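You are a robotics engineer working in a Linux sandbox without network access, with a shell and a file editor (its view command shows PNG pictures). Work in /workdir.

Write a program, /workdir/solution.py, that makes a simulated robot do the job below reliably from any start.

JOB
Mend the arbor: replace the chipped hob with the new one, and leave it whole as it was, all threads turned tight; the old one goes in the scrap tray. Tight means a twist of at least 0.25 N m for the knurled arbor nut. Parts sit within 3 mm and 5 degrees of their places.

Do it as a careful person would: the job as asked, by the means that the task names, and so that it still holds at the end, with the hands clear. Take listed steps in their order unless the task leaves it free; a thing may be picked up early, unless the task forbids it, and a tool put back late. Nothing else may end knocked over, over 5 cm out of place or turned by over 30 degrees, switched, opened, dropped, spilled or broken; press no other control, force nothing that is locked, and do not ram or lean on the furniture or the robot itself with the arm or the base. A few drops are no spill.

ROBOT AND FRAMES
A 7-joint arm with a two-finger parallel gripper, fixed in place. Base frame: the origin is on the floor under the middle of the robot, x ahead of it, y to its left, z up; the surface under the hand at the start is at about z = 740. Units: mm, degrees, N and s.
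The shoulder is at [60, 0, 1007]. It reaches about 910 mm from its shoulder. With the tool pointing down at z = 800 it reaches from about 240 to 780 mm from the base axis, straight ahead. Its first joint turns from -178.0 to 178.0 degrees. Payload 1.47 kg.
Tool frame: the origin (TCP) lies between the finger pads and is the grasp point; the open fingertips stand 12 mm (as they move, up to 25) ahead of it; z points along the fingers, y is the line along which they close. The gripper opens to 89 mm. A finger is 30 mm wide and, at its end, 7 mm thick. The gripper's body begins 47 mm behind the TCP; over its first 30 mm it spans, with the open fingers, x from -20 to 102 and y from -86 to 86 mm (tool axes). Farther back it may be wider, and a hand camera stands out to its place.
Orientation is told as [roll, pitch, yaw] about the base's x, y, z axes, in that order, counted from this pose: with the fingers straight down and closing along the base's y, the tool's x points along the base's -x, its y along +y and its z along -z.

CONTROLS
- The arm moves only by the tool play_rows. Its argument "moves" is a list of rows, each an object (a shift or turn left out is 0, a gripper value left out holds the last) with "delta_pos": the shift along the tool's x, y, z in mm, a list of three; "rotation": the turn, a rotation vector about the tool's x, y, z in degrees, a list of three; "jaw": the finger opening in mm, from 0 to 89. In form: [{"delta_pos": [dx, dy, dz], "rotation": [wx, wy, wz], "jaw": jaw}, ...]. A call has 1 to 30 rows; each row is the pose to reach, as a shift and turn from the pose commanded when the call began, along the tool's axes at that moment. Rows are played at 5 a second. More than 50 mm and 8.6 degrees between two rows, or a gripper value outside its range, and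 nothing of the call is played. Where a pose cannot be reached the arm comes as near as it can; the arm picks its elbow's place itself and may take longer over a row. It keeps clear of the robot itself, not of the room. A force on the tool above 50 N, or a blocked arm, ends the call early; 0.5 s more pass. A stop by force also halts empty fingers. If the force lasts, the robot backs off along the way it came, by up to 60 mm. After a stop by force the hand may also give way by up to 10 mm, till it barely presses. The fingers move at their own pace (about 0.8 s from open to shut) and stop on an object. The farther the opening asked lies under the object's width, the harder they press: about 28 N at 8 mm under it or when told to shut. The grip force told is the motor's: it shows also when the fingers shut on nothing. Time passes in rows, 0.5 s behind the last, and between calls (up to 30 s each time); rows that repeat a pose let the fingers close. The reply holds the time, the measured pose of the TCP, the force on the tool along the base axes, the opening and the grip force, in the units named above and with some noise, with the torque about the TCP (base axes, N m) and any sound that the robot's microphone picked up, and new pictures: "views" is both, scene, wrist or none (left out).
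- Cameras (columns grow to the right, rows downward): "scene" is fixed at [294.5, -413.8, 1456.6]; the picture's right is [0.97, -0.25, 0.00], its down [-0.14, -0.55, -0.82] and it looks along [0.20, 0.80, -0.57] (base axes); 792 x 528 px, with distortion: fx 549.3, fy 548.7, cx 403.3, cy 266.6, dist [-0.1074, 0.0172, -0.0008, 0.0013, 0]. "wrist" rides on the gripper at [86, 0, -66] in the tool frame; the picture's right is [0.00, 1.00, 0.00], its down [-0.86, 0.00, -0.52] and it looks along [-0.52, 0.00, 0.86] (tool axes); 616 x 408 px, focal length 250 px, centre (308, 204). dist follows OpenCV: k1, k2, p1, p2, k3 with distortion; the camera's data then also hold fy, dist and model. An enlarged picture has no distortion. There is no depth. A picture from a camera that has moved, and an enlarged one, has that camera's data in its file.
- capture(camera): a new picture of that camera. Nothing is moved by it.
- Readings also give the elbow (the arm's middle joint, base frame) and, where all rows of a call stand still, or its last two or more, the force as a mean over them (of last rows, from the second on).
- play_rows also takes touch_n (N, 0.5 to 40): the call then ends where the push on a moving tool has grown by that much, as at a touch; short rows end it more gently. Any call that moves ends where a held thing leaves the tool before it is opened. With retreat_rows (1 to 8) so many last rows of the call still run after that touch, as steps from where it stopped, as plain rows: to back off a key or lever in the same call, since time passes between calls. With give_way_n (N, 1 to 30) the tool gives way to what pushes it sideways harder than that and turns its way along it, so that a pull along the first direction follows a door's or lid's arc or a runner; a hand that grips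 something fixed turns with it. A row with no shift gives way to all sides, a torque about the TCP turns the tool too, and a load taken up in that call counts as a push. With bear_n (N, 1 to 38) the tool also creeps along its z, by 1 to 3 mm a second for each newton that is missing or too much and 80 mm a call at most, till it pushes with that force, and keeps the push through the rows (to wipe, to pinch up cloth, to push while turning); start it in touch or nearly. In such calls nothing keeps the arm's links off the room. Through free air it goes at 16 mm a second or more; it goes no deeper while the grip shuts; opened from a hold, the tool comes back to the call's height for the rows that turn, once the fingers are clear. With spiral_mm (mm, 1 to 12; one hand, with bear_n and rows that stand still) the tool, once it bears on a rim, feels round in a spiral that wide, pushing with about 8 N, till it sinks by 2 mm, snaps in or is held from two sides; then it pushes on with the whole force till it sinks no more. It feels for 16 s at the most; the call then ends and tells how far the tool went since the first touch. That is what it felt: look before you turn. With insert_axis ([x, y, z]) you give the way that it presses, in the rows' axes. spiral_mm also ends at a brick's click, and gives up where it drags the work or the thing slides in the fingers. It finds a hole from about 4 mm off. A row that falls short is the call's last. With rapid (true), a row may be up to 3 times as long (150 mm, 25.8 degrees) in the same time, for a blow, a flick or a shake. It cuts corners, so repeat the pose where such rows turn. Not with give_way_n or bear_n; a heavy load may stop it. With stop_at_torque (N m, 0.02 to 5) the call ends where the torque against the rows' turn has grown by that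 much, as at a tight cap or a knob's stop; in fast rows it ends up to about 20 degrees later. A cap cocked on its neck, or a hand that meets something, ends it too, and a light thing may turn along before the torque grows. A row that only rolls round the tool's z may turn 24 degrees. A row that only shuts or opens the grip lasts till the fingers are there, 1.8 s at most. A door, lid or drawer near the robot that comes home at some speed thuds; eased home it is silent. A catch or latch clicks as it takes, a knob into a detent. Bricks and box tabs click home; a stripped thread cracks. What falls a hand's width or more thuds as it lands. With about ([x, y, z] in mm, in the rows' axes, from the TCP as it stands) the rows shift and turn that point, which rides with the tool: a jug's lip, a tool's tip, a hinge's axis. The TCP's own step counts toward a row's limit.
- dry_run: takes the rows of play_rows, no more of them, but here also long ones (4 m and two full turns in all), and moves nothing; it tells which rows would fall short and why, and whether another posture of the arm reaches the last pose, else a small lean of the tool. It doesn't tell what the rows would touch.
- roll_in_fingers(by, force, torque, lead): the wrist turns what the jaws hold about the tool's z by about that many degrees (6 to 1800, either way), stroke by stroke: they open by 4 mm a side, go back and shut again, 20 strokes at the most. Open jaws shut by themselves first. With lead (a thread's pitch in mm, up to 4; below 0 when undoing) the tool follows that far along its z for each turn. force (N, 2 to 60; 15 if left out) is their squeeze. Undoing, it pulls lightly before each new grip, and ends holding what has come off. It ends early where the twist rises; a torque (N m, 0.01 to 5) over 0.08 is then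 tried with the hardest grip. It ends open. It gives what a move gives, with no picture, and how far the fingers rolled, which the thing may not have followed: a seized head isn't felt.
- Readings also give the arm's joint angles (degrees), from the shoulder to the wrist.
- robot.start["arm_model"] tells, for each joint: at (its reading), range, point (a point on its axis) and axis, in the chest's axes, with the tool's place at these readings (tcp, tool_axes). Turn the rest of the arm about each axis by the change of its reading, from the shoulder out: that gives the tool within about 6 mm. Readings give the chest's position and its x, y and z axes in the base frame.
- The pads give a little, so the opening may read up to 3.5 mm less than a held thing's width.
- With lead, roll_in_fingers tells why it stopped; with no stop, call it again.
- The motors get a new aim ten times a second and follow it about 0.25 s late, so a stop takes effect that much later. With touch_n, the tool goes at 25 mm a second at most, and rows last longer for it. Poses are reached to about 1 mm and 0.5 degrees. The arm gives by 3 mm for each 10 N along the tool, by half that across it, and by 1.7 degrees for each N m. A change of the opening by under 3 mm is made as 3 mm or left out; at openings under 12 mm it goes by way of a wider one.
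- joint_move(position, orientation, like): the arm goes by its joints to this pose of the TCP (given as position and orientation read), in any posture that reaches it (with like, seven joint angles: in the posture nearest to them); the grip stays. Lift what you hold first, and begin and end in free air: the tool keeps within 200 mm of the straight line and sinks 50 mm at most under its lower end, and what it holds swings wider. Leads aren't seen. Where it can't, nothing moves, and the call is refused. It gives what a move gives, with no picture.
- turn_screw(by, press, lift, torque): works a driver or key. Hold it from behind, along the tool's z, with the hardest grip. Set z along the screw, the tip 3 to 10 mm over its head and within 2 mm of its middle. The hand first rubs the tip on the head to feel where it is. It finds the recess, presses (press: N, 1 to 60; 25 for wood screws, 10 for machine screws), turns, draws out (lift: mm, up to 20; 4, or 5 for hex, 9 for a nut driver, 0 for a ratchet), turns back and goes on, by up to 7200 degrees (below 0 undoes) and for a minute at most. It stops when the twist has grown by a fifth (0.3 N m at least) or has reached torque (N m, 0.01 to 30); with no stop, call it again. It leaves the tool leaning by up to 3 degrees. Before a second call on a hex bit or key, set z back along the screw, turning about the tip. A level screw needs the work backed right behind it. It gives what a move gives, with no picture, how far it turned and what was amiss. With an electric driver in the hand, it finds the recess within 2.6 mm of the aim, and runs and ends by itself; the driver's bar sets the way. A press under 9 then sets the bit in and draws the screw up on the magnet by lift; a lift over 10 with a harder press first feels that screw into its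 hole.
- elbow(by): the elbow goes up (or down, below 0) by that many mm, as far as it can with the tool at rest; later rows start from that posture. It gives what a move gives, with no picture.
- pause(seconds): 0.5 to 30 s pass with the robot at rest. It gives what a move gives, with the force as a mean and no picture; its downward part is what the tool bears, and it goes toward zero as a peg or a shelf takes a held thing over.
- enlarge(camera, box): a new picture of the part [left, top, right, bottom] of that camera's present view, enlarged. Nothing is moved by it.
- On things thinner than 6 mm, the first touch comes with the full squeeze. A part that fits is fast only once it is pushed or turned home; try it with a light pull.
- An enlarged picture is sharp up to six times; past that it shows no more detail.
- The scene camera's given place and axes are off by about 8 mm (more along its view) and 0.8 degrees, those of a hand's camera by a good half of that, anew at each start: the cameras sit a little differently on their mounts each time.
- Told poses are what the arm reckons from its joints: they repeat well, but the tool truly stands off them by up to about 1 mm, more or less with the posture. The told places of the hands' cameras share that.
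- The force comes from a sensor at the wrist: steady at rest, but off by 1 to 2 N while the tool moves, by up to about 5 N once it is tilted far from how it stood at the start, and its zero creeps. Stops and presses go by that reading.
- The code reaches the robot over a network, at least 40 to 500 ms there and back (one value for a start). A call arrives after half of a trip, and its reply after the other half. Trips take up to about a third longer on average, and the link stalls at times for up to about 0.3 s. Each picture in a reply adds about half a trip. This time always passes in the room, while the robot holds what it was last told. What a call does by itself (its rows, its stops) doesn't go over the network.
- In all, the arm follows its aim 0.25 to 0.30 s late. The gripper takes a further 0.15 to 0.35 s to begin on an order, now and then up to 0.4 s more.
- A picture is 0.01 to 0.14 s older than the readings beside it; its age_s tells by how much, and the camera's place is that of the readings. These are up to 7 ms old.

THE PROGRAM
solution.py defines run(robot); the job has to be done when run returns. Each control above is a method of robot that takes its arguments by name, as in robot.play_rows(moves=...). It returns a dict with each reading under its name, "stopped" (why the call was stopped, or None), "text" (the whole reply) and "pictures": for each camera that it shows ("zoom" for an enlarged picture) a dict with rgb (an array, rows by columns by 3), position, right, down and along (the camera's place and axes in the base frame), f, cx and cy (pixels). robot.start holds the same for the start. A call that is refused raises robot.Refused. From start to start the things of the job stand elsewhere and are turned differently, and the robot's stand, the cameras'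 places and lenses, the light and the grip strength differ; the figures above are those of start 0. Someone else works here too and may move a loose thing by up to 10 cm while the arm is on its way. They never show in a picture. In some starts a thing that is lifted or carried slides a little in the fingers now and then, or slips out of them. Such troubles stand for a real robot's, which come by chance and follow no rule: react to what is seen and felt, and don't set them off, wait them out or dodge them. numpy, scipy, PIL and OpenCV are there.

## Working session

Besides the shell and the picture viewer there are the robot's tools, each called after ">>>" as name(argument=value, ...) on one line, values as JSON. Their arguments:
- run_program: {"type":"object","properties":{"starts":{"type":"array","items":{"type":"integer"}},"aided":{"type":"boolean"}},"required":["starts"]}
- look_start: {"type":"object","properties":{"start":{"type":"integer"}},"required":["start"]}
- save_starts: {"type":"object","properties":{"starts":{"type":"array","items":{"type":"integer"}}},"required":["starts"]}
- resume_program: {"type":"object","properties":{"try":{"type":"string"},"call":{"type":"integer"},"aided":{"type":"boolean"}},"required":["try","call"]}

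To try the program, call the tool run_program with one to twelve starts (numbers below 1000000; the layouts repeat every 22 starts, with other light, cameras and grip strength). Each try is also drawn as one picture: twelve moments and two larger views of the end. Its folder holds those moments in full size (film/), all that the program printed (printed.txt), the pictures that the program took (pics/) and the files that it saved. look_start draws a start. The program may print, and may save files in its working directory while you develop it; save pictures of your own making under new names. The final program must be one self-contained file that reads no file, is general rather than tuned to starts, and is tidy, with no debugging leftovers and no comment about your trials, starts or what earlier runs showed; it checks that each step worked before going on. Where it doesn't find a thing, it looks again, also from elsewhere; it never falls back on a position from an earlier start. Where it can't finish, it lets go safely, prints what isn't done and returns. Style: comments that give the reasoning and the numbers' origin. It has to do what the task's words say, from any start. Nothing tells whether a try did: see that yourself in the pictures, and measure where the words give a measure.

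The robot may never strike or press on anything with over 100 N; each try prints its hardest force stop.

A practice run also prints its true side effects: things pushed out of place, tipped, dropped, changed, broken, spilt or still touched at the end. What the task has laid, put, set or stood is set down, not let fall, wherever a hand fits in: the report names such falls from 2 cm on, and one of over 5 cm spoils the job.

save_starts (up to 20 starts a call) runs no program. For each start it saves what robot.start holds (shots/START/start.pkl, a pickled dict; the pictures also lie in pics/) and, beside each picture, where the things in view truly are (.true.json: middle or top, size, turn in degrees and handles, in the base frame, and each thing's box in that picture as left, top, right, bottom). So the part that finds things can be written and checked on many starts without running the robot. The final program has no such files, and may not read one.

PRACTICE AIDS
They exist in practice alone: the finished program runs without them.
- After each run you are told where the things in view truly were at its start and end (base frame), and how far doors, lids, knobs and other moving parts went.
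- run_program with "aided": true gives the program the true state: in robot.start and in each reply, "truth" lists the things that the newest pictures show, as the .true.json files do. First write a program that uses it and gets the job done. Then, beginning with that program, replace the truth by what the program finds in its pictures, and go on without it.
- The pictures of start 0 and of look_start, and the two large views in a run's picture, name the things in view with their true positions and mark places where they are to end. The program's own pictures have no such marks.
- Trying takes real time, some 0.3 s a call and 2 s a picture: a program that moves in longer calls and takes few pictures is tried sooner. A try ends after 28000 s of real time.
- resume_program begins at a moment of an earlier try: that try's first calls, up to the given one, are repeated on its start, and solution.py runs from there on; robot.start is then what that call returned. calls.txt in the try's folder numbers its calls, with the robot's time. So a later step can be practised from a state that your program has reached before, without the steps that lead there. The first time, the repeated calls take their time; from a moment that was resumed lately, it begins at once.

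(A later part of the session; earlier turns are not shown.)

```bash
cd /workdir; ls; ls runs | tail -15; wc -l src/*; cat src/a_head.py src/b_vision.py
```

```text
dev
list.py
list2.py
pics
runs
shots
solution.py
src
src_014
start0
015_start12
015_start16
015_start18
015_start19
015_start20
015_start21
015_start23
016_start12
016_start16
016_start18
016_start19
016_start20
016_start21
016_start24
016_start25
  171 src/a_head.py
  229 src/b_vision.py
  127 src/c_colour.py
  244 src/d_arm.py
  367 src/e_scout.py
  382 src/f_job.py
 1520 total
"""Replace the chipped hob of the milling arbor.

From the top, the arbor carries a knurled nut, a medium ring, a bush, a long ring, the hob
and a short ring that can stay. All but the nut have a keyway for the shaft's long key.
The parts are taken off and parked on bare bench, the hobs are changed, and the stack is
rebuilt and screwed tight. Everything is located with the hand camera just before it is
touched, and every part is measured again in the fingers, where it may have slid.

Units are mm, degrees and N, in the base frame unless a comment says otherwise.
"""
from dataclasses import dataclass, field, replace

import cv2
import numpy as np
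from scipy.optimize import least_squares
from scipy.spatial.transform import Rotation

# ---------------------------------------------------------------- the work

TABLE = 740.0                # bench top, from the robot's description
CLUTTER = TABLE + 65         # over all loose things on the bench; the tallest is 60 high

# Sizes of the arbor and its parts, as measured with the hand camera and by touch.
BASE_TOP = TABLE + 15        # the blue foot plate, 170 x 130
SHAFT_TOP = TABLE + 196      # end of the thread, 20 across with a 1 mm chamfer
KEY_TOP = TABLE + 174        # rounded end of the key, 5.8 wide, out to radius 13.8
CHAMFER = 0.6                # on the rims and bores of all parts
PITCH = 1.5                  # right-hand thread; the nut engages by about 7 mm
TRAY_FLOOR, TRAY_RIM = TABLE + 4, TABLE + 30    # the red tray, 150 x 130
LEAFLET_TOP = TABLE + 300    # the instructions on their stand, behind the arbor


@dataclass(frozen=True)
class Part:
    """A ring-shaped part. Its frame lies in the middle of its top face, x to the keyway."""
    name: str
    width: float = field(compare=False)     # between the jaws, as it is usually held
    face: float              # radius of the turned rim (for a hob: of its hub)
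    bore: float              # radius of the bore
    height: float
    seat: float              # height of its underside on the arbor
    hold: float              # height of the pads' middle over its underside
    mantle: float = 0        # how far down from the top it is a plain cylinder
    teeth: int = 0
    keyed: bool = True

    def middle(self, pose):
        return pose @ (-self.height / 2 * UP)

    def end_for_end(self, pose):
        """The part where it is, but with its frame in the other face."""
        return pose @ Pose(-self.height * UP, turn([180, 0, 0]))

    def depth(self, axis):
        """How far under its middle it reaches when its axis points that way."""
        return self.height / 2 * abs(axis[2]) + self.face * norm(axis * FLAT)

    @property
    def grip_directions(self):
        """A hob has flats for the pads only across opposite teeth, which begin at its keyway."""
        return range(0, 360, 360 // self.teeth if self.teeth else 8)


# The fingertips reach 19 mm past the pads' middle, so a hold of 21 keeps them off whatever
# the part stands on. The long ring is held higher: it sits so deep on the shaft that the
# palm would else meet the shaft's end.
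NUT = Part("nut", 38, 19, 10.3, 20, TABLE + 186, 21, mantle=17, keyed=False)
MEDIUM_RING = Part("medium ring", 36, 18, 11.1, 16, TABLE + 170, 21.5, mantle=16)
BUSH = Part("bush", 48, 24, 11.1, 30, TABLE + 140, 24, mantle=30)
LONG_RING = Part("long ring", 36, 18, 11.1, 22, TABLE + 118, 30.5, mantle=22)
OLD_HOB = Part("chipped hob", 53, 18, 11.1, 40, TABLE + 78, 30, teeth=10)
NEW_HOB = Part("new hob", 53, 18, 11.1, 40, TABLE + 78, 30, teeth=10)
SPACERS = (MEDIUM_RING, BUSH, LONG_RING)        # from the top down

# The hob sits too deep for a grip from above. With the hand tilted by this much, the
# shaft passes between the palm and the camera.
HOB_TILT = 48.0


class Failure(Exception):
    """A step did not work and no remedy is left."""


class Mishap(Failure):
    """A step went wrong in a way that a new look and another try may mend."""


# ---------------------------------------------------------------- geometry

UP = np.array([0.0, 0.0, 1.0])
FLAT = np.array([1.0, 1.0, 0.0])
TOOL_DOWN = np.diag([-1.0, 1.0, -1.0])          # the tool's axes at orientation 0, 0, 0


def norm(v):
    return np.linalg.norm(v, axis=-1)


def wrap(angle):
    return (angle + 180) % 360 - 180


def turn(vector):
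    """Matrix of a rotation vector."""
    return Rotation.from_rotvec(vector, degrees=True).as_matrix()


def turn_vector(matrix):
    return Rotation.from_matrix(matrix).as_rotvec(degrees=True)


def yaw(angle):
    return turn(UP * angle)


def heading(angle):
    return yaw(angle)[:, 0]


def azimuth(v):
    return np.degrees(np.arctan2(v[1], v[0]))


def at_height(point, z):
    return np.array([point[0], point[1], z], float)


def hand_axes(direction, tilt=0.0):
    """Tool axes with the camera on the side of `direction` and the fingers tilted that way."""
    return yaw(direction) @ turn([0, -tilt, 0]) @ yaw(180) @ TOOL_DOWN


def grid(*axes):
    """All combinations of the given values, one to a row."""
    return np.stack(np.meshgrid(*axes, indexing="ij"), -1).reshape(-1, len(axes))


def span(half, step):
    count = int(np.ceil(half / step))
    return np.arange(-count, count + 1) * step


class Pose:
    """A place and a set of axes."""

    def __init__(self, p, axes=np.eye(3)):
        self.p, self.axes = np.array(p, float), axes

    def __matmul__(self, other):
        if isinstance(other, Pose):
            return Pose(self @ other.p, self.axes @ other.axes)
        return self.p + np.asarray(other, float) @ self.axes.T

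    def inverse(self):
        return Pose(-self.p @ self.axes, self.axes.T)

    def shifted(self, by):
        return Pose(self.p + by, self.axes)

    def at(self, z):
        return Pose(at_height(self.p, z), self.axes)

    def turned(self, vector, about):
        rotation = turn(vector)
        return Pose(about + rotation @ (self.p - about), rotation @ self.axes)

    @property
    def lean(self):
        return np.degrees(np.arccos(np.clip(self.axes[2, 2], -1, 1)))


# ---------------------------------------------------------------- pictures

def doubled_slopes(image):
    """Squared slopes with doubled angles, so that dark-light and light-dark agree; and their size."""
    gx, gy = cv2.Sobel(image, -1, 1, 0) / 8, cv2.Sobel(image, -1, 0, 1) / 8
    xx, yy, xy = (gx * gx).mean(2), (gy * gy).mean(2), (gx * gy).mean(2)
    return np.dstack([xx - yy, 2 * xy]), xx + yy


class Picture:
    """A picture with its camera. `mount` corrects the told camera pose, in its own axes."""

    def __init__(self, data, mount=Pose([0, 0, 0])):
        self.told = Pose(data["position"], np.stack([data[k] for k in ("right", "down", "along")], 1))
        self.camera = self.told @ mount
        self.focal = np.array([data["f"], data.get("fy", data["f"])])
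        self.centre = np.array([data["cx"], data["cy"]])
        self.distortion = data.get("dist")
        self.size = np.array(data["rgb"].shape[1::-1])
        # Logarithms make an edge in shadow count as much as one in full light.
        self.log = np.log(cv2.GaussianBlur(data["rgb"].astype(np.float32), (0, 0), 0.7) + 10)
        self.edge_maps = {}

    def project(self, points):
        local = (points - self.camera.p) @ self.camera.axes
        xy = local[..., :2] / np.maximum(local[..., 2:], 1e-3)
        if self.distortion is not None:         # radial terms only; the others are tiny
            r2 = np.minimum((xy ** 2).sum(-1, keepdims=True), 1.5)
            xy = xy * (1 + self.distortion[0] * r2 + self.distortion[1] * r2 ** 2)
        return self.centre + self.focal * xy

    def sample(self, image, points, outside=0):
        """Values of an image of this picture's size at a 2-D array of points in space."""
        pixels = np.clip(self.project(points), -9, 9999).astype(np.float32)
        return cv2.remap(image, pixels, None, cv2.INTER_LINEAR, borderValue=[outside] * 3)

    def pixel_size(self, point):
        return ((point - self.camera.p) @ self.camera.axes[:, 2]) / self.focal[0]

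    def edge_map(self, blur):
        """Edge directions, each edge scaled to a crest of about 1. Steps of under 8 % fade out."""
        blur = round(max(blur, 0.6), 1)
        if blur not in self.edge_maps:
            edges, strength = doubled_slopes(cv2.GaussianBlur(self.log, (0, 0), blur))
            window = np.ones((2 * int(1.5 * blur + 1) + 1,) * 2, np.uint8)
            crest = cv2.dilate(strength, window) + (0.08 / (2.5 * np.hypot(blur, 1))) ** 2
            self.edge_maps[blur] = (edges / crest[..., None]).astype(np.float32)
        return self.edge_maps[blur]

    def normals(self, points, tangents):
        """Unit normals, in the picture, of curves in space."""
        along = self.project(points + 0.1 * tangents) - self.project(points)
        return along[..., ::-1] * [1, -1] / np.maximum(norm(along), 1e-9)[..., None]

    def match(self, curves, axes, places, blur):
        """How well the curves lie on edges (0 to 1) with their origin at each of the places."""
        points, tangents = curves[:, 0] @ axes.T, curves[:, 1] @ axes.T
        middle = places.mean(0)
        nx, ny = self.normals(middle + points, tangents).T
        wanted = np.stack([nx * nx - ny * ny, 2 * nx * ny], 1) / len(points)
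        edges = self.edge_map(blur / self.pixel_size(middle))
        return np.concatenate([
            np.tensordot(self.sample(edges, chunk[:, None] + points), wanted, 2)
            for chunk in np.array_split(places, len(places) // 5000 + 1)])

    def nearest_edges(self, curves, pose, reach):
        """For each curve point the edge near it: its pixel, and its normal times a weight."""
        points, tangents = pose @ curves[:, 0], curves[:, 1] @ pose.axes.T
        across = np.cross(tangents, pose.axes[:, 2])
        steps = span(reach + 0.5, 0.1)
        line = points[:, None] + steps[:, None] * across[:, None]
        profile = sum(self.sample(self.log, line + side * tangents[:, None]) for side in (-0.4, 0, 0.4)) / 3
        slope = norm(profile[:, 4:] - profile[:, :-4])
        before, here, after, steps = slope[:, :-2], slope[:, 1:-1], slope[:, 2:], steps[3:-3]
        merit = ((here >= before) & (here > after)) * np.minimum(here, 0.3) * np.exp(-0.5 * (steps / reach) ** 2)
        best = np.arange(len(points)), merit.argmax(1)
        bend = np.minimum(before[best] - 2 * here[best] + after[best], -1e-6)
        offset = steps[best[1]] + np.clip(0.05 * (before[best] - after[best]) / bend, -0.05, 0.05)
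        pixels = self.project(points + offset[:, None] * across)
        weight = np.minimum(merit[best] / 0.12, 1) * ((pixels > 12) & (pixels < self.size - 12)).all(1)
        return pixels, self.normals(points, tangents) * self.pixel_size(pose.p), weight


# Curves are arrays of (point, tangent) in the frame of a part.

def circle(radius, z=0.0, count=60):
    angle = (np.arange(count) + 0.5) * 2 * np.pi / count
    outward = np.stack([np.cos(angle), np.sin(angle), 0 * angle], 1)
    return np.stack([radius * outward + z * UP, np.cross(UP, outward)], 1)


def arc(radius, towards, half_angle):
    """The part of a chamfered rim that lies within that angle of a direction."""
    curves = circle(radius, -CHAMFER / 2, 120)
    return curves[curves[:, 0] @ towards > radius * np.cos(np.radians(half_angle))]


def notch(inner, outer, half_width, z=0.0):
    """The two flanks and the end of a keyway or key."""
    flanks = [[[x, y, z], [1, 0, 0]] for x in np.linspace(inner, outer - 0.4, 6) for y in (-half_width, half_width)]
    end = [[[outer, y, z], [0, 1, 0]] for y in np.linspace(-0.8, 0.8, 6) * half_width]
    return np.array(flanks + end, float)


KEYWAY = notch(11.6, 14.3, 3.1)
KEY = notch(11.6, 13.8, 2.9, KEY_TOP - 2 - SHAFT_TOP)       # widest 2 mm under its tip
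SHAFT_END = np.concatenate([circle(9), circle(10, -1)])
# Seen from above, a tooth's back falls off counter-clockwise from its cutting edge.
TEETH = np.concatenate([np.array([[[28 - 0.31 * y, y, -7], [-0.3, 0.95, 0]] for y in range(1, 9)]) @ yaw(angle).T
                        for angle in range(0, 360, 36)])


def face_rims(part):
    """The two rims of the top face, which show from every side."""
    return np.concatenate([circle(part.face - CHAMFER), circle(part.bore + CHAMFER)])


def visible_rims(part, eye, loose):
    """All rims that an eye at this point of the part's frame sees.

    The lower rims fix the part's lean, but only show if it is off the arbor (`loose`)."""
    def facing(curves, normal_out, normal_up):
        normal = normal_out * np.cross(curves[:, 1], UP) + normal_up * UP
        ray = eye - curves[:, 0]
        return curves[(normal * ray).sum(1) > 0.3 * norm(normal) * norm(ray)]

    rims = [face_rims(part), facing(circle(part.face, -CHAMFER), 1, 1), facing(circle(part.bore, -CHAMFER), -1, 1)]
    if loose:
        bottom = CHAMFER - part.height
        deep = circle(part.bore, bottom)
        at_mouth = deep[:, 0] + (eye - deep[:, 0]) * -bottom / max(eye[2] - bottom, 1)
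        rims.append(deep[norm(at_mouth[:, :2]) < part.bore - 0.7])
        if part.mantle:
            rims.append(facing(circle(part.face, CHAMFER - part.mantle), 1, 0))
    return np.concatenate(rims)


def best_match(pictures, curves, orientations, places, blur):
    """The best of all orientations at all places, as (pose, score)."""
    scores = np.array([np.mean([p.match(curves, axes, places, blur) for p in pictures], 0) for axes in orientations])
    i, j = np.unravel_index(scores.argmax(), scores.shape)
    return Pose(places[j], orientations[i]), scores[i, j]


def refine(pictures, curves_of, pose, freedom, axes=np.eye(3), reaches=(1.2, 0.7, 0.4, 0.3)):
    """Pull curves onto the nearest edges. Returns the pose and the share of points on edges.

    `curves_of(eye)` gives the curves seen from a point. `freedom` says how far the pose
    may well be off: three shifts and three turns along the given axes."""
    def moved(x):
        return pose.turned(axes @ x[3:], pose.p).shifted(axes @ x[:3])

    def gaps(x):
        now = moved(x)
        return np.concatenate([((p.project(now @ c[:, 0]) - pixels) * normals).sum(1)
                               for p, c, (pixels, normals, _) in zip(pictures, curves, edges)])

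    x = np.zeros(6)
    for reach in reaches:
        curves = [curves_of(moved(x).inverse() @ p.camera.p) for p in pictures]
        edges = [p.nearest_edges(c, moved(x), reach) for p, c in zip(pictures, curves)]
        weight = np.concatenate([e[2] for e in edges])
        # The arctangent keeps stray edges, such as those of shadows, from pulling hard.
        x = least_squares(lambda x: np.r_[weight * np.arctan(gaps(x) / (0.4 * reach)), 2 * x / freedom], x).x
    return moved(x), np.mean((np.abs(gaps(x)) < 0.2) & (weight > 0.3))


def fitness(pictures, curves, pose, blur):
    return best_match(pictures, curves, [pose.axes], pose.p[None], blur)[1]


def shows_rim(pictures, part, pose):
    """Whether the outer rim is there too, not the bore alone. A hob's hardly shows at all."""
    return part.teeth or fitness(pictures, circle(part.face - CHAMFER / 2), pose, 0.4) > 0.25


def fit_from_two_sides(pictures, part, orientations, guess, spread):
    """Pose of a part whose top face is near the guess, and the share of its rims that was seen."""
    places = guess + grid(span(spread, 0.8), span(spread, 0.8), span(6, 6))
    pose, _ = best_match(pictures[:1], face_rims(part), orientations, places, 0.6)
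    # The first picture gives a line of sight, the second the place along it.
    camera = pictures[0].camera
    sight = (pose.p - camera.p) / norm(pose.p - camera.p)
    places = pose.p + grid(span(18, 0.8), span(0.8, 0.4), span(0.8, 0.4)) @ [sight, *camera.axes.T[:2]]
    pose, _ = best_match(pictures, face_rims(part), orientations, places, 0.4)
    loose = guess[2] < NUT.seat
    return refine(pictures, lambda eye: visible_rims(part, eye, loose), pose, [2, 2, 3, 4, 4, 0.01], pose.axes)


def fit_in_fingers(picture, part, hand, expected):
    """Pose of a held part, and the share of its rims that was seen.

    Between flat pads it can only slide along them and turn about the closing line."""
    def leaning(pose, half, step):
        return [turn(hand.axes[:, 1] * angle) @ pose.axes for angle in span(half, step)]

    def rims(eye):
        return visible_rims(part, eye, loose=True)

    slides = grid(span(10, 0.7), [0], span(14, 0.7)) @ hand.axes.T
    pose, _ = best_match([picture], rims(expected.inverse() @ picture.camera.p), leaning(expected, 21, 3),
                         expected.p + slides, 0.5)
    # The distance along the line of sight shows only in the size, so it needs a finer search.
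    sight = (pose.p - picture.camera.p) / norm(pose.p - picture.camera.p)
    steps = grid(span(8, 0.8), span(1, 0.25), span(0.9, 0.3))
    slides = steps @ np.array([sight, np.cross(sight, hand.axes[:, 1]), hand.axes[:, 1]])
    pose, _ = best_match([picture], rims(pose.inverse() @ picture.camera.p), leaning(pose, 6, 1.5),
                         pose.p + slides, 0.15)
    return refine([picture], rims, pose, [2, 1, 2, 0.3, 3, 0.3], hand.axes, reaches=(0.4, 0.3))


def find_notch(pictures, curves, pose, within=180):
    """Turn the pose about its z till the dark notch fits. Returns the pose and a score."""
    angles = span(within, 1.0)
    z = curves[0, 0, 2]
    probes = np.array([[[12.9, y + dy, z] for dy in (-0.4, 0, 0.4)] for y in (-4.6, -1.5, 1.5, 4.6)])
    merits = []
    for angle in angles:
        axes, merit = pose.axes @ yaw(angle), 0
        for picture in pictures:
            left, inside_left, inside_right, right = picture.sample(picture.log, pose.p + probes @ axes.T).mean(1)
            contrast = min(norm(left - inside_left), norm(right - inside_right))
            merit += picture.match(curves, axes, pose.p[None], 0.3)[0] * (0.5 + min(contrast, 0.5))
        merits.append(merit / len(pictures))
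    pose = Pose(pose.p, pose.axes @ yaw(angles[np.argmax(merits)]))
    pose, _ = refine(pictures, lambda eye: curves, pose, [1e-3] * 5 + [3], pose.axes)
    return pose, max(merits)
```

```bash
cd /workdir; cat src/c_colour.py src/d_arm.py
```

```text
# ---------------------------------------------------------------- maps of the bench

FINGERTIP_ROW = 232          # from this row down, the hand camera's picture shows the fingers
CELL = 4.0
CELLS = np.stack(np.meshgrid(np.arange(-300, 1100, CELL), np.arange(-1000, 1000, CELL), [0.0], indexing="ij"), -1)[:, :, 0]


def tints(picture):
    """Logarithms of red and of blue over green, which don't depend on the brightness.

    They are counted from those of the green bench top, to cancel the light's cast."""
    smooth = cv2.GaussianBlur(picture.log, (0, 0), 0.8)
    tint = smooth[..., [0, 2]] - smooth[..., [1]]
    bench = (tint[..., 0] < -0.08) & (tint[..., 1] < 0) & (smooth.mean(2) > 3.5)
    return np.ascontiguousarray(tint - (np.median(tint[bench], 0) if bench.sum() > 500 else 0))


def colour_map(picture, colour, z):
    """Which cells of the level plane at height z show that colour."""
    red, blue = np.moveaxis(tints(picture), 2, 0)
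    brightness = picture.log.mean(2)
    mask = {"green": (np.abs(red) < 0.14) & (np.abs(blue) < 0.15),
            "white": (np.abs(red - 0.2) < 0.1) & (np.abs(blue - 0.05) < 0.15) & (brightness > 4.5),
            "gold": (blue < -0.2) & (red < 0.75),
            "blue": (blue > 0.27) & (red < 0.15),
            "red": (red > 0.75) & (blue > -0.1)}[colour] & (brightness > 3.2)
    return picture.sample(mask.astype(np.float32), CELLS + z * UP) > 0.5


def ground_map(picture, part, pose):
    """Which cells show the colour of what the part stands on: bench, board, plate or tray."""
    foot = part.middle(pose) - part.depth(pose.axes[:, 2]) * UP
    tint = picture.sample(tints(picture), CELLS + foot[2] * UP)
    around = np.abs(norm((CELLS - foot) * FLAT) - part.width / 2 - 9) < 5
    return norm(tint - np.median(tint[around], 0)) < 0.15


def is_gold(pictures, pose):
    """Whether this face belongs to the new hob, by its coating. Counted from red towards
    yellow, its hue is about 48 degrees, and the old hob's brown 10. White glints are left out."""
    top = NEW_HOB.middle(pose) + NEW_HOB.height / 2 * UP
    points = top + np.array([circle(radius)[:, 0] for radius in (13, 15, 17)])
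    tint = np.concatenate([picture.sample(tints(picture), points) for picture in pictures])
    light = np.concatenate([picture.sample(picture.log, points).max(2) for picture in pictures])
    red, blue = np.median(tint[light <= np.percentile(light, 70)], 0)
    return blue < -0.12 and azimuth([red, -blue]) > 28


def disc(diameter):
    return cv2.getStructuringElement(cv2.MORPH_ELLIPSE, (int(diameter / CELL) | 1,) * 2)


def tidied(mask, holes, specks):
    mask = cv2.morphologyEx(mask.astype(np.uint8), cv2.MORPH_CLOSE, disc(holes))
    return cv2.morphologyEx(mask, cv2.MORPH_OPEN, disc(specks))


def room_map(mask):
    """For each cell, how far it is to the nearest one outside the mask; specks don't count."""
    return np.minimum(cv2.distanceTransform(tidied(mask, 12, 0), cv2.DIST_L2, 5), 1000) * CELL


def map_values(values, points):
    index = np.clip(np.rint((points - CELLS[0, 0])[..., :2] / CELL).astype(int), 0, np.array(values.shape) - 1)
    return values[index[..., 0], index[..., 1]]


@dataclass
class Blob:
    pose: Pose               # of the smallest rectangle round it
    sides: np.ndarray
    area: float
    on_bench: float          # share of green in its surroundings

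    def holds(self, point, margin):
        return (np.abs(self.pose.inverse() @ point)[:2] < self.sides / 2 - margin).all()


def blobs(picture, colour, z):
    """Patches of a colour, taken to lie at height z."""
    green = colour_map(picture, "green", z)
    count, labels = cv2.connectedComponents(tidied(colour_map(picture, colour, z), 12, 12))
    found = []
    for label in range(1, count):
        patch = (labels == label).astype(np.uint8)
        centre, sides, angle = cv2.minAreaRect(CELLS[patch > 0][:, :2].astype(np.float32))
        around = cv2.dilate(patch, disc(80)) > cv2.dilate(patch, disc(24))
        found.append(Blob(Pose(at_height(centre, z), yaw(angle)), np.array(sides) + CELL, patch.sum() * CELL ** 2,
                          green[around].mean() if around.any() else 0))
    return found


def arbor_candidates(picture):
    """Places that look like the arbor's foot plate, the likeliest first.

    The leaflet's blue drawing lies on white, and blue furniture beyond the bench."""
    found = [b for b in blobs(picture, "blue", BASE_TOP)
             if 5000 < b.area and max(b.sides) < 300 and b.on_bench > 0.3 and 300 < norm(b.pose.p[:2]) < 900]
    return [b.pose.p for b in sorted(found, key=lambda b: -b.area * b.on_bench)]


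def tray_candidates(picture):
    """Patches that look like the whole of the tray; a part of it would give a wrong middle."""
    found = [b for b in blobs(picture, "red", TRAY_RIM) if 115 < min(b.sides) and max(b.sides) < 200 and b.area > 12000]
    return sorted(found, key=lambda b: -b.area)


def part_candidates(picture, part):
    """Places of things about the part's size, whatever they stand on, each with a rating.

    Round such a thing strong edges run in all directions; along a border they run in one.
    The bench's mottling and the board's grain stay under a slope of 0.09 to the pixel."""
    z = TABLE + 0.8 * part.height
    edges, size = doubled_slopes(picture.log)
    edges = edges / (size[..., None] + 0.09 ** 2)
    edges *= norm(edges)[..., None]
    edges[FINGERTIP_ROW:] = 0
    blur = part.width / 3 * picture.focal[0] / (picture.camera.p[2] - z)
    roundness = cv2.GaussianBlur(norm(edges), (0, 0), blur) - norm(cv2.GaussianBlur(edges, (0, 0), blur))
    strength = picture.sample(roundness, CELLS + z * UP)
    peaks = (strength == cv2.dilate(strength, disc(1.2 * part.width))) & (strength > 0.02)
    # The tray's corners are as round as a ring, but red.
    fitting = colour_map(picture, "gold", z) if part is NEW_HOB else ~colour_map(picture, "red", z)
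    rating = strength * (0.1 + cv2.blur(fitting.astype(np.float32), (9, 9)) ** 2)
    return zip(CELLS[peaks] + z * UP, rating[peaks])


# ---------------------------------------------------------------- the arm

SHOULDER = np.array([60.0, 0.0, 1007.0])
PADS = np.array([0.0, 0.0, 5.0])        # middle of the pads in the tool frame
STRETCH = 638.0                         # by the arm model, the wrist gets 649 from the shoulder
SAFE = SHAFT_TOP + 56                   # with the TCP this high, hand and load clear the arbor


def bearing(point):
    return azimuth(point - SHOULDER)


def distance(point):
    return norm((point - SHOULDER) * FLAT)


def wrist(hand):
    """Where the forearm ends: 247 behind the TCP and 76 to the side of the shoulder."""
    along = hand.axes[:, 2]
    flange = hand.p - 247 * along
    outward = np.cross(np.cross(along, flange - SHOULDER), along)
    return flange - 76 * outward / norm(outward)


def overreach(hand):
    """How far the pose has to be drawn in before the arm reaches it with ease."""
    end = wrist(hand)
    return max(0.0, distance(end) - np.sqrt(max(STRETCH ** 2 - (end[2] - SHOULDER[2]) ** 2, 0)))


def drawn_in(hand):
    return hand.shifted(-overreach(hand) * heading(bearing(hand.p)))


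def to_polar(hand):
    """Bearing, distance, height, the fingers' swing from the vertical (two numbers), and spin.

    Moving these evenly takes the hand round the robot, not through it, and since the spin
    is nearly the last joint's angle with its sign reversed, that joint stays in its range."""
    axes = yaw(-bearing(hand.p)) @ hand.axes
    normal = np.cross(-UP, axes[:, 2])
    swing = normal / max(norm(normal), 1e-9) * np.degrees(np.arctan2(norm(normal), -axes[2, 2]))
    spin = azimuth(turn(-swing) @ axes[:, 0])
    return np.array([bearing(hand.p), distance(hand.p), hand.p[2], swing[0], swing[1], spin])


def from_polar(v):
    return Pose(at_height(SHOULDER + v[1] * heading(v[0]), v[2]), yaw(v[0]) @ turn([v[3], v[4], 0]) @ hand_axes(v[5]))


class Arm:
    """The robot's controls in terms of poses, and what the fingers hold."""

    def __init__(self, robot):
        self.robot = robot
        self.read(robot.start)
        self.aim = self.pose             # the commanded pose, from which rows are counted
        self.rest = self.force, self.torque
        self.wide = Picture(robot.start["pictures"]["wrist"])
        self.lens = self.pose.inverse() @ self.wide.told
        self.mount = Pose([0, 0, 0])
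        self.part = None
        self.held = None                 # that part's pose in the tool frame

    def read(self, reply):
        self.pose = Pose(reply["position"],
                         Rotation.from_euler("xyz", reply["orientation"], degrees=True).as_matrix() @ TOOL_DOWN)
        self.force = np.array(reply.get("mean force", reply["force"]))
        self.torque = np.array(reply["wrist_torque"])
        self.opening = reply["opening"]
        self.joints = reply["joint angles"]
        self.elbow = np.array(reply["elbow"])
        return reply.get("stopped")

    def play(self, rows, **options):
        """Play rows of (shift in base axes, turn in tool axes, opening or None).

        Returns whether a stop that the options ask for has ended the call."""
        moves = [{"delta_pos": (shift @ self.aim.axes).tolist(), "rotation": [float(angle) for angle in vector],
                  **({} if jaw is None else {"jaw": float(jaw)})} for shift, vector, jaw in rows]
        stop = self.read(self.robot.play_rows(moves=moves, **options))
        wanted = bool(stop) and "asked" in stop
        if not stop:
            self.aim = Pose(self.aim.p + rows[-1][0], self.aim.axes @ turn(rows[-1][1]))
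        elif wanted and "touch_n" in options:       # the aim stays on the rows' line, here upright
            self.aim = self.aim.at(self.pose.p[2])
        else:
            self.aim = self.pose
        self.check_load()
        if stop and not wanted:
            raise Mishap(f"the arm was stopped ({stop})")
        return wanted

    def check_load(self):
        # The pads give by 3.5 at most; empty jaws go on to 10 under the part's width.
        if self.part and self.opening < self.part.width - 5.5:
            self.part = None
            raise Mishap("it slipped out of the fingers")

    def path(self, start, goal, step):
        """Poses from start to goal, within the rows' limits of 50 mm and 8.6 degrees."""
        a, b = to_polar(start), to_polar(goal)
        a[5] = wrap(a[5] + self.joints[6]) - self.joints[6]
        if abs(wrap(b[5] - a[5])) < 30:
            b[5] = a[5] + wrap(b[5] - a[5])
        change = np.abs(b - a)
        length = norm([np.radians(change[0]) * max(a[1], b[1]), change[1], change[2]])
        angle = np.hypot(abs(b[0] + b[5] - a[0] - a[5]), norm(change[3:5])) + change[0] * max(norm(a[3:5]), norm(b[3:5])) / 57
        count = int(max(length / step, angle / 7.7)) + 1
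        return [from_polar(a + (b - a) * i / count) for i in range(1, count + 1)]

    def follow(self, poses, **options):
        # Twenty rows turn by under 180 degrees, so that their rotation vectors don't wrap.
        for i in range(0, len(poses), 20):
            rows = [(pose.p - self.aim.p, turn_vector(self.aim.axes.T @ pose.axes), None) for pose in poses[i:i + 20]]
            if self.play(rows, **options):
                return True
        return False

    def move(self, goal):
        """A short, slow move, with one more row to come to rest."""
        self.follow(self.path(self.aim, goal, 15) + [goal])

    def fly(self, goal):
        """A quick move through free air, drawn in wherever the arm is too short for it."""
        # An elbow that hangs to one side makes the first joint whirl towards its limit
        # when the upper arm passes through the vertical.
        if abs(np.cross(heading(bearing(wrist(self.pose))), self.elbow - SHOULDER)[2]) > 25:
            self.read(self.robot.elbow(by=300))
        poses = [drawn_in(pose) for pose in self.path(self.aim, goal, 38)]
        self.follow(poses + poses[-1:])
        error = self.pose.p - self.aim.p, turn_vector(self.pose.axes @ self.aim.axes.T)
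        if norm(error[0]) > 5 or norm(error[1]) > 3:
            self.aim = self.pose
            raise Mishap("the arm fell short")
        # The commanded pose is never told, so the reckoned one is kept near the readings.
        self.aim = self.aim.turned(0.3 * error[1], self.aim.p).shifted(0.3 * error[0])

    def settle(self, goal):
        """Go to a pose close by, and take out most of the millimetre that the arm misses it by."""
        self.move(goal)
        if norm(goal.p - self.pose.p) > 0.6:
            self.move(self.aim.shifted(0.7 * (goal.p - self.pose.p)))
        self.rest = self.force, self.torque

    def feel(self, z, force):
        """Go straight up or down with the TCP to height z. False if something holds it before.

        The reading is off by up to 2 N in motion, so only a repeated stop counts."""
        load = self.force
        while True:
            before = self.pose.p[2]
            if not self.follow(self.path(self.aim, self.aim.at(z), 5), touch_n=force):
                return True
            if abs(self.pose.p[2] - before) < 1.5 or norm(self.force - load) > 2 * force:
                return False

    def ease(self):
        """Give way to side forces and torques, by about the arm's own compliance."""
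        force, torque = self.force - self.rest[0], self.torque - self.rest[1]
        self.move(self.aim.turned(1.7 * torque, self.aim.p).shifted(0.25 * force * FLAT))

    def roll(self, angle, rise=0.0, step=24, first=None, last=None, **options):
        """Turn about the fingers, clockwise from above. The jaws may be set before and after."""
        count = max(int(np.ceil(abs(angle) / step)), 1)
        rows = [(UP * rise * i / count, UP * angle * i / count, None) for i in range(1, count + 1)]
        if first is not None:
            rows.insert(0, (0 * UP, 0 * UP, first))
        if last is not None:
            rows.append((UP * rise, UP * angle, last))
        return self.play(rows, **options)

    def straighten(self):
        """Bring the arm, high over the bench, into its plain posture with no joint rolled."""
        direction = bearing(self.aim.p)
        goal = from_polar([direction, 480, 1080, 0, 0, 0])
        if self.aim.p[2] < 1070:
            self.follow([drawn_in(pose) for pose in self.path(self.aim, self.aim.at(1080), 38)])
        angles = Rotation.from_matrix(goal.axes @ TOOL_DOWN).as_euler("xyz", degrees=True)
        try:
            stop = self.read(self.robot.joint_move(position=goal.p.tolist(), orientation=angles.tolist(),
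                                                   like=[float(direction), 0, 0, 100, 0, 80, 0]))
        except self.robot.Refused:
            return self.fly(goal)
        self.aim = self.pose if stop else goal
        self.check_load()

    def set_jaws(self, opening):
        self.play([(0 * UP, 0 * UP, opening)])

    def close_on(self, part):
        # The jaws press hardest when asked for 8 or more under the width.
        self.set_jaws(part.width - 10)
        if not -4 < self.opening - part.width < 5:          # a hob's teeth stand 3 over its flats
            raise Mishap("the fingers missed it")

    def grasp(self, part, pose):
        self.close_on(part)
        self.part, self.held = part, self.pose.inverse() @ pose
        self.held.p[1] = 0               # the jaws centre it

    def release(self):
        part, self.part = self.part, None
        self.set_jaws(part.width + 20)

    @property
    def load(self):
        return self.pose @ self.held

    @property
    def underside(self):
        return (self.load @ [0, 0, -self.part.height])[2]

    def capture(self):
        return Picture(self.robot.capture(camera="wrist")["pictures"]["wrist"], self.mount)

    def zoom(self, point, radius):
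        """An enlarged picture of a ball of that radius."""
        local = (self.pose @ self.lens @ self.mount).inverse() @ point
        middle = np.clip(self.wide.centre + self.wide.focal * local[:2] / local[2], 0, self.wide.size)
        half = self.wide.focal * radius / local[2] * self.wide.size / self.wide.size[1]
        box = np.r_[np.maximum(middle - half, 0), np.minimum(middle + half, self.wide.size)]
        return Picture(self.robot.enlarge(camera="wrist", box=[int(edge) for edge in box])["pictures"]["zoom"], self.mount)

    def measure_load(self):
        """See how the part sits in the fingers by now."""
        expected = self.load
        picture = self.zoom(expected @ [0, 0, -self.part.height / 4], 40)
        pose, share = fit_in_fingers(picture, self.part, self.pose, expected)
        if share < 0.4:
            return                       # no clear sight: the guarded moves have to tell
        # The camera is good to 1 mm and 1 degree here, no better than an undisturbed grip.
        if norm(turn_vector(pose.axes @ expected.axes.T)) < 2:
            pose = Pose(pose.p, expected.axes)
        if norm(pose.p - expected.p) < 1.2:
            pose = pose.shifted((expected.p - pose.p) / 2)
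        if self.part.keyed:
            turned, score = find_notch([picture], KEYWAY, pose, within=25)
            if score > 0.35:             # the keyway is read to 3 degrees
                twist = turn_vector(turned.axes @ pose.axes.T)
                pose = turned if norm(twist) > 4 else pose.turned(twist / 2, pose.p)
        self.held = self.pose.inverse() @ pose
```

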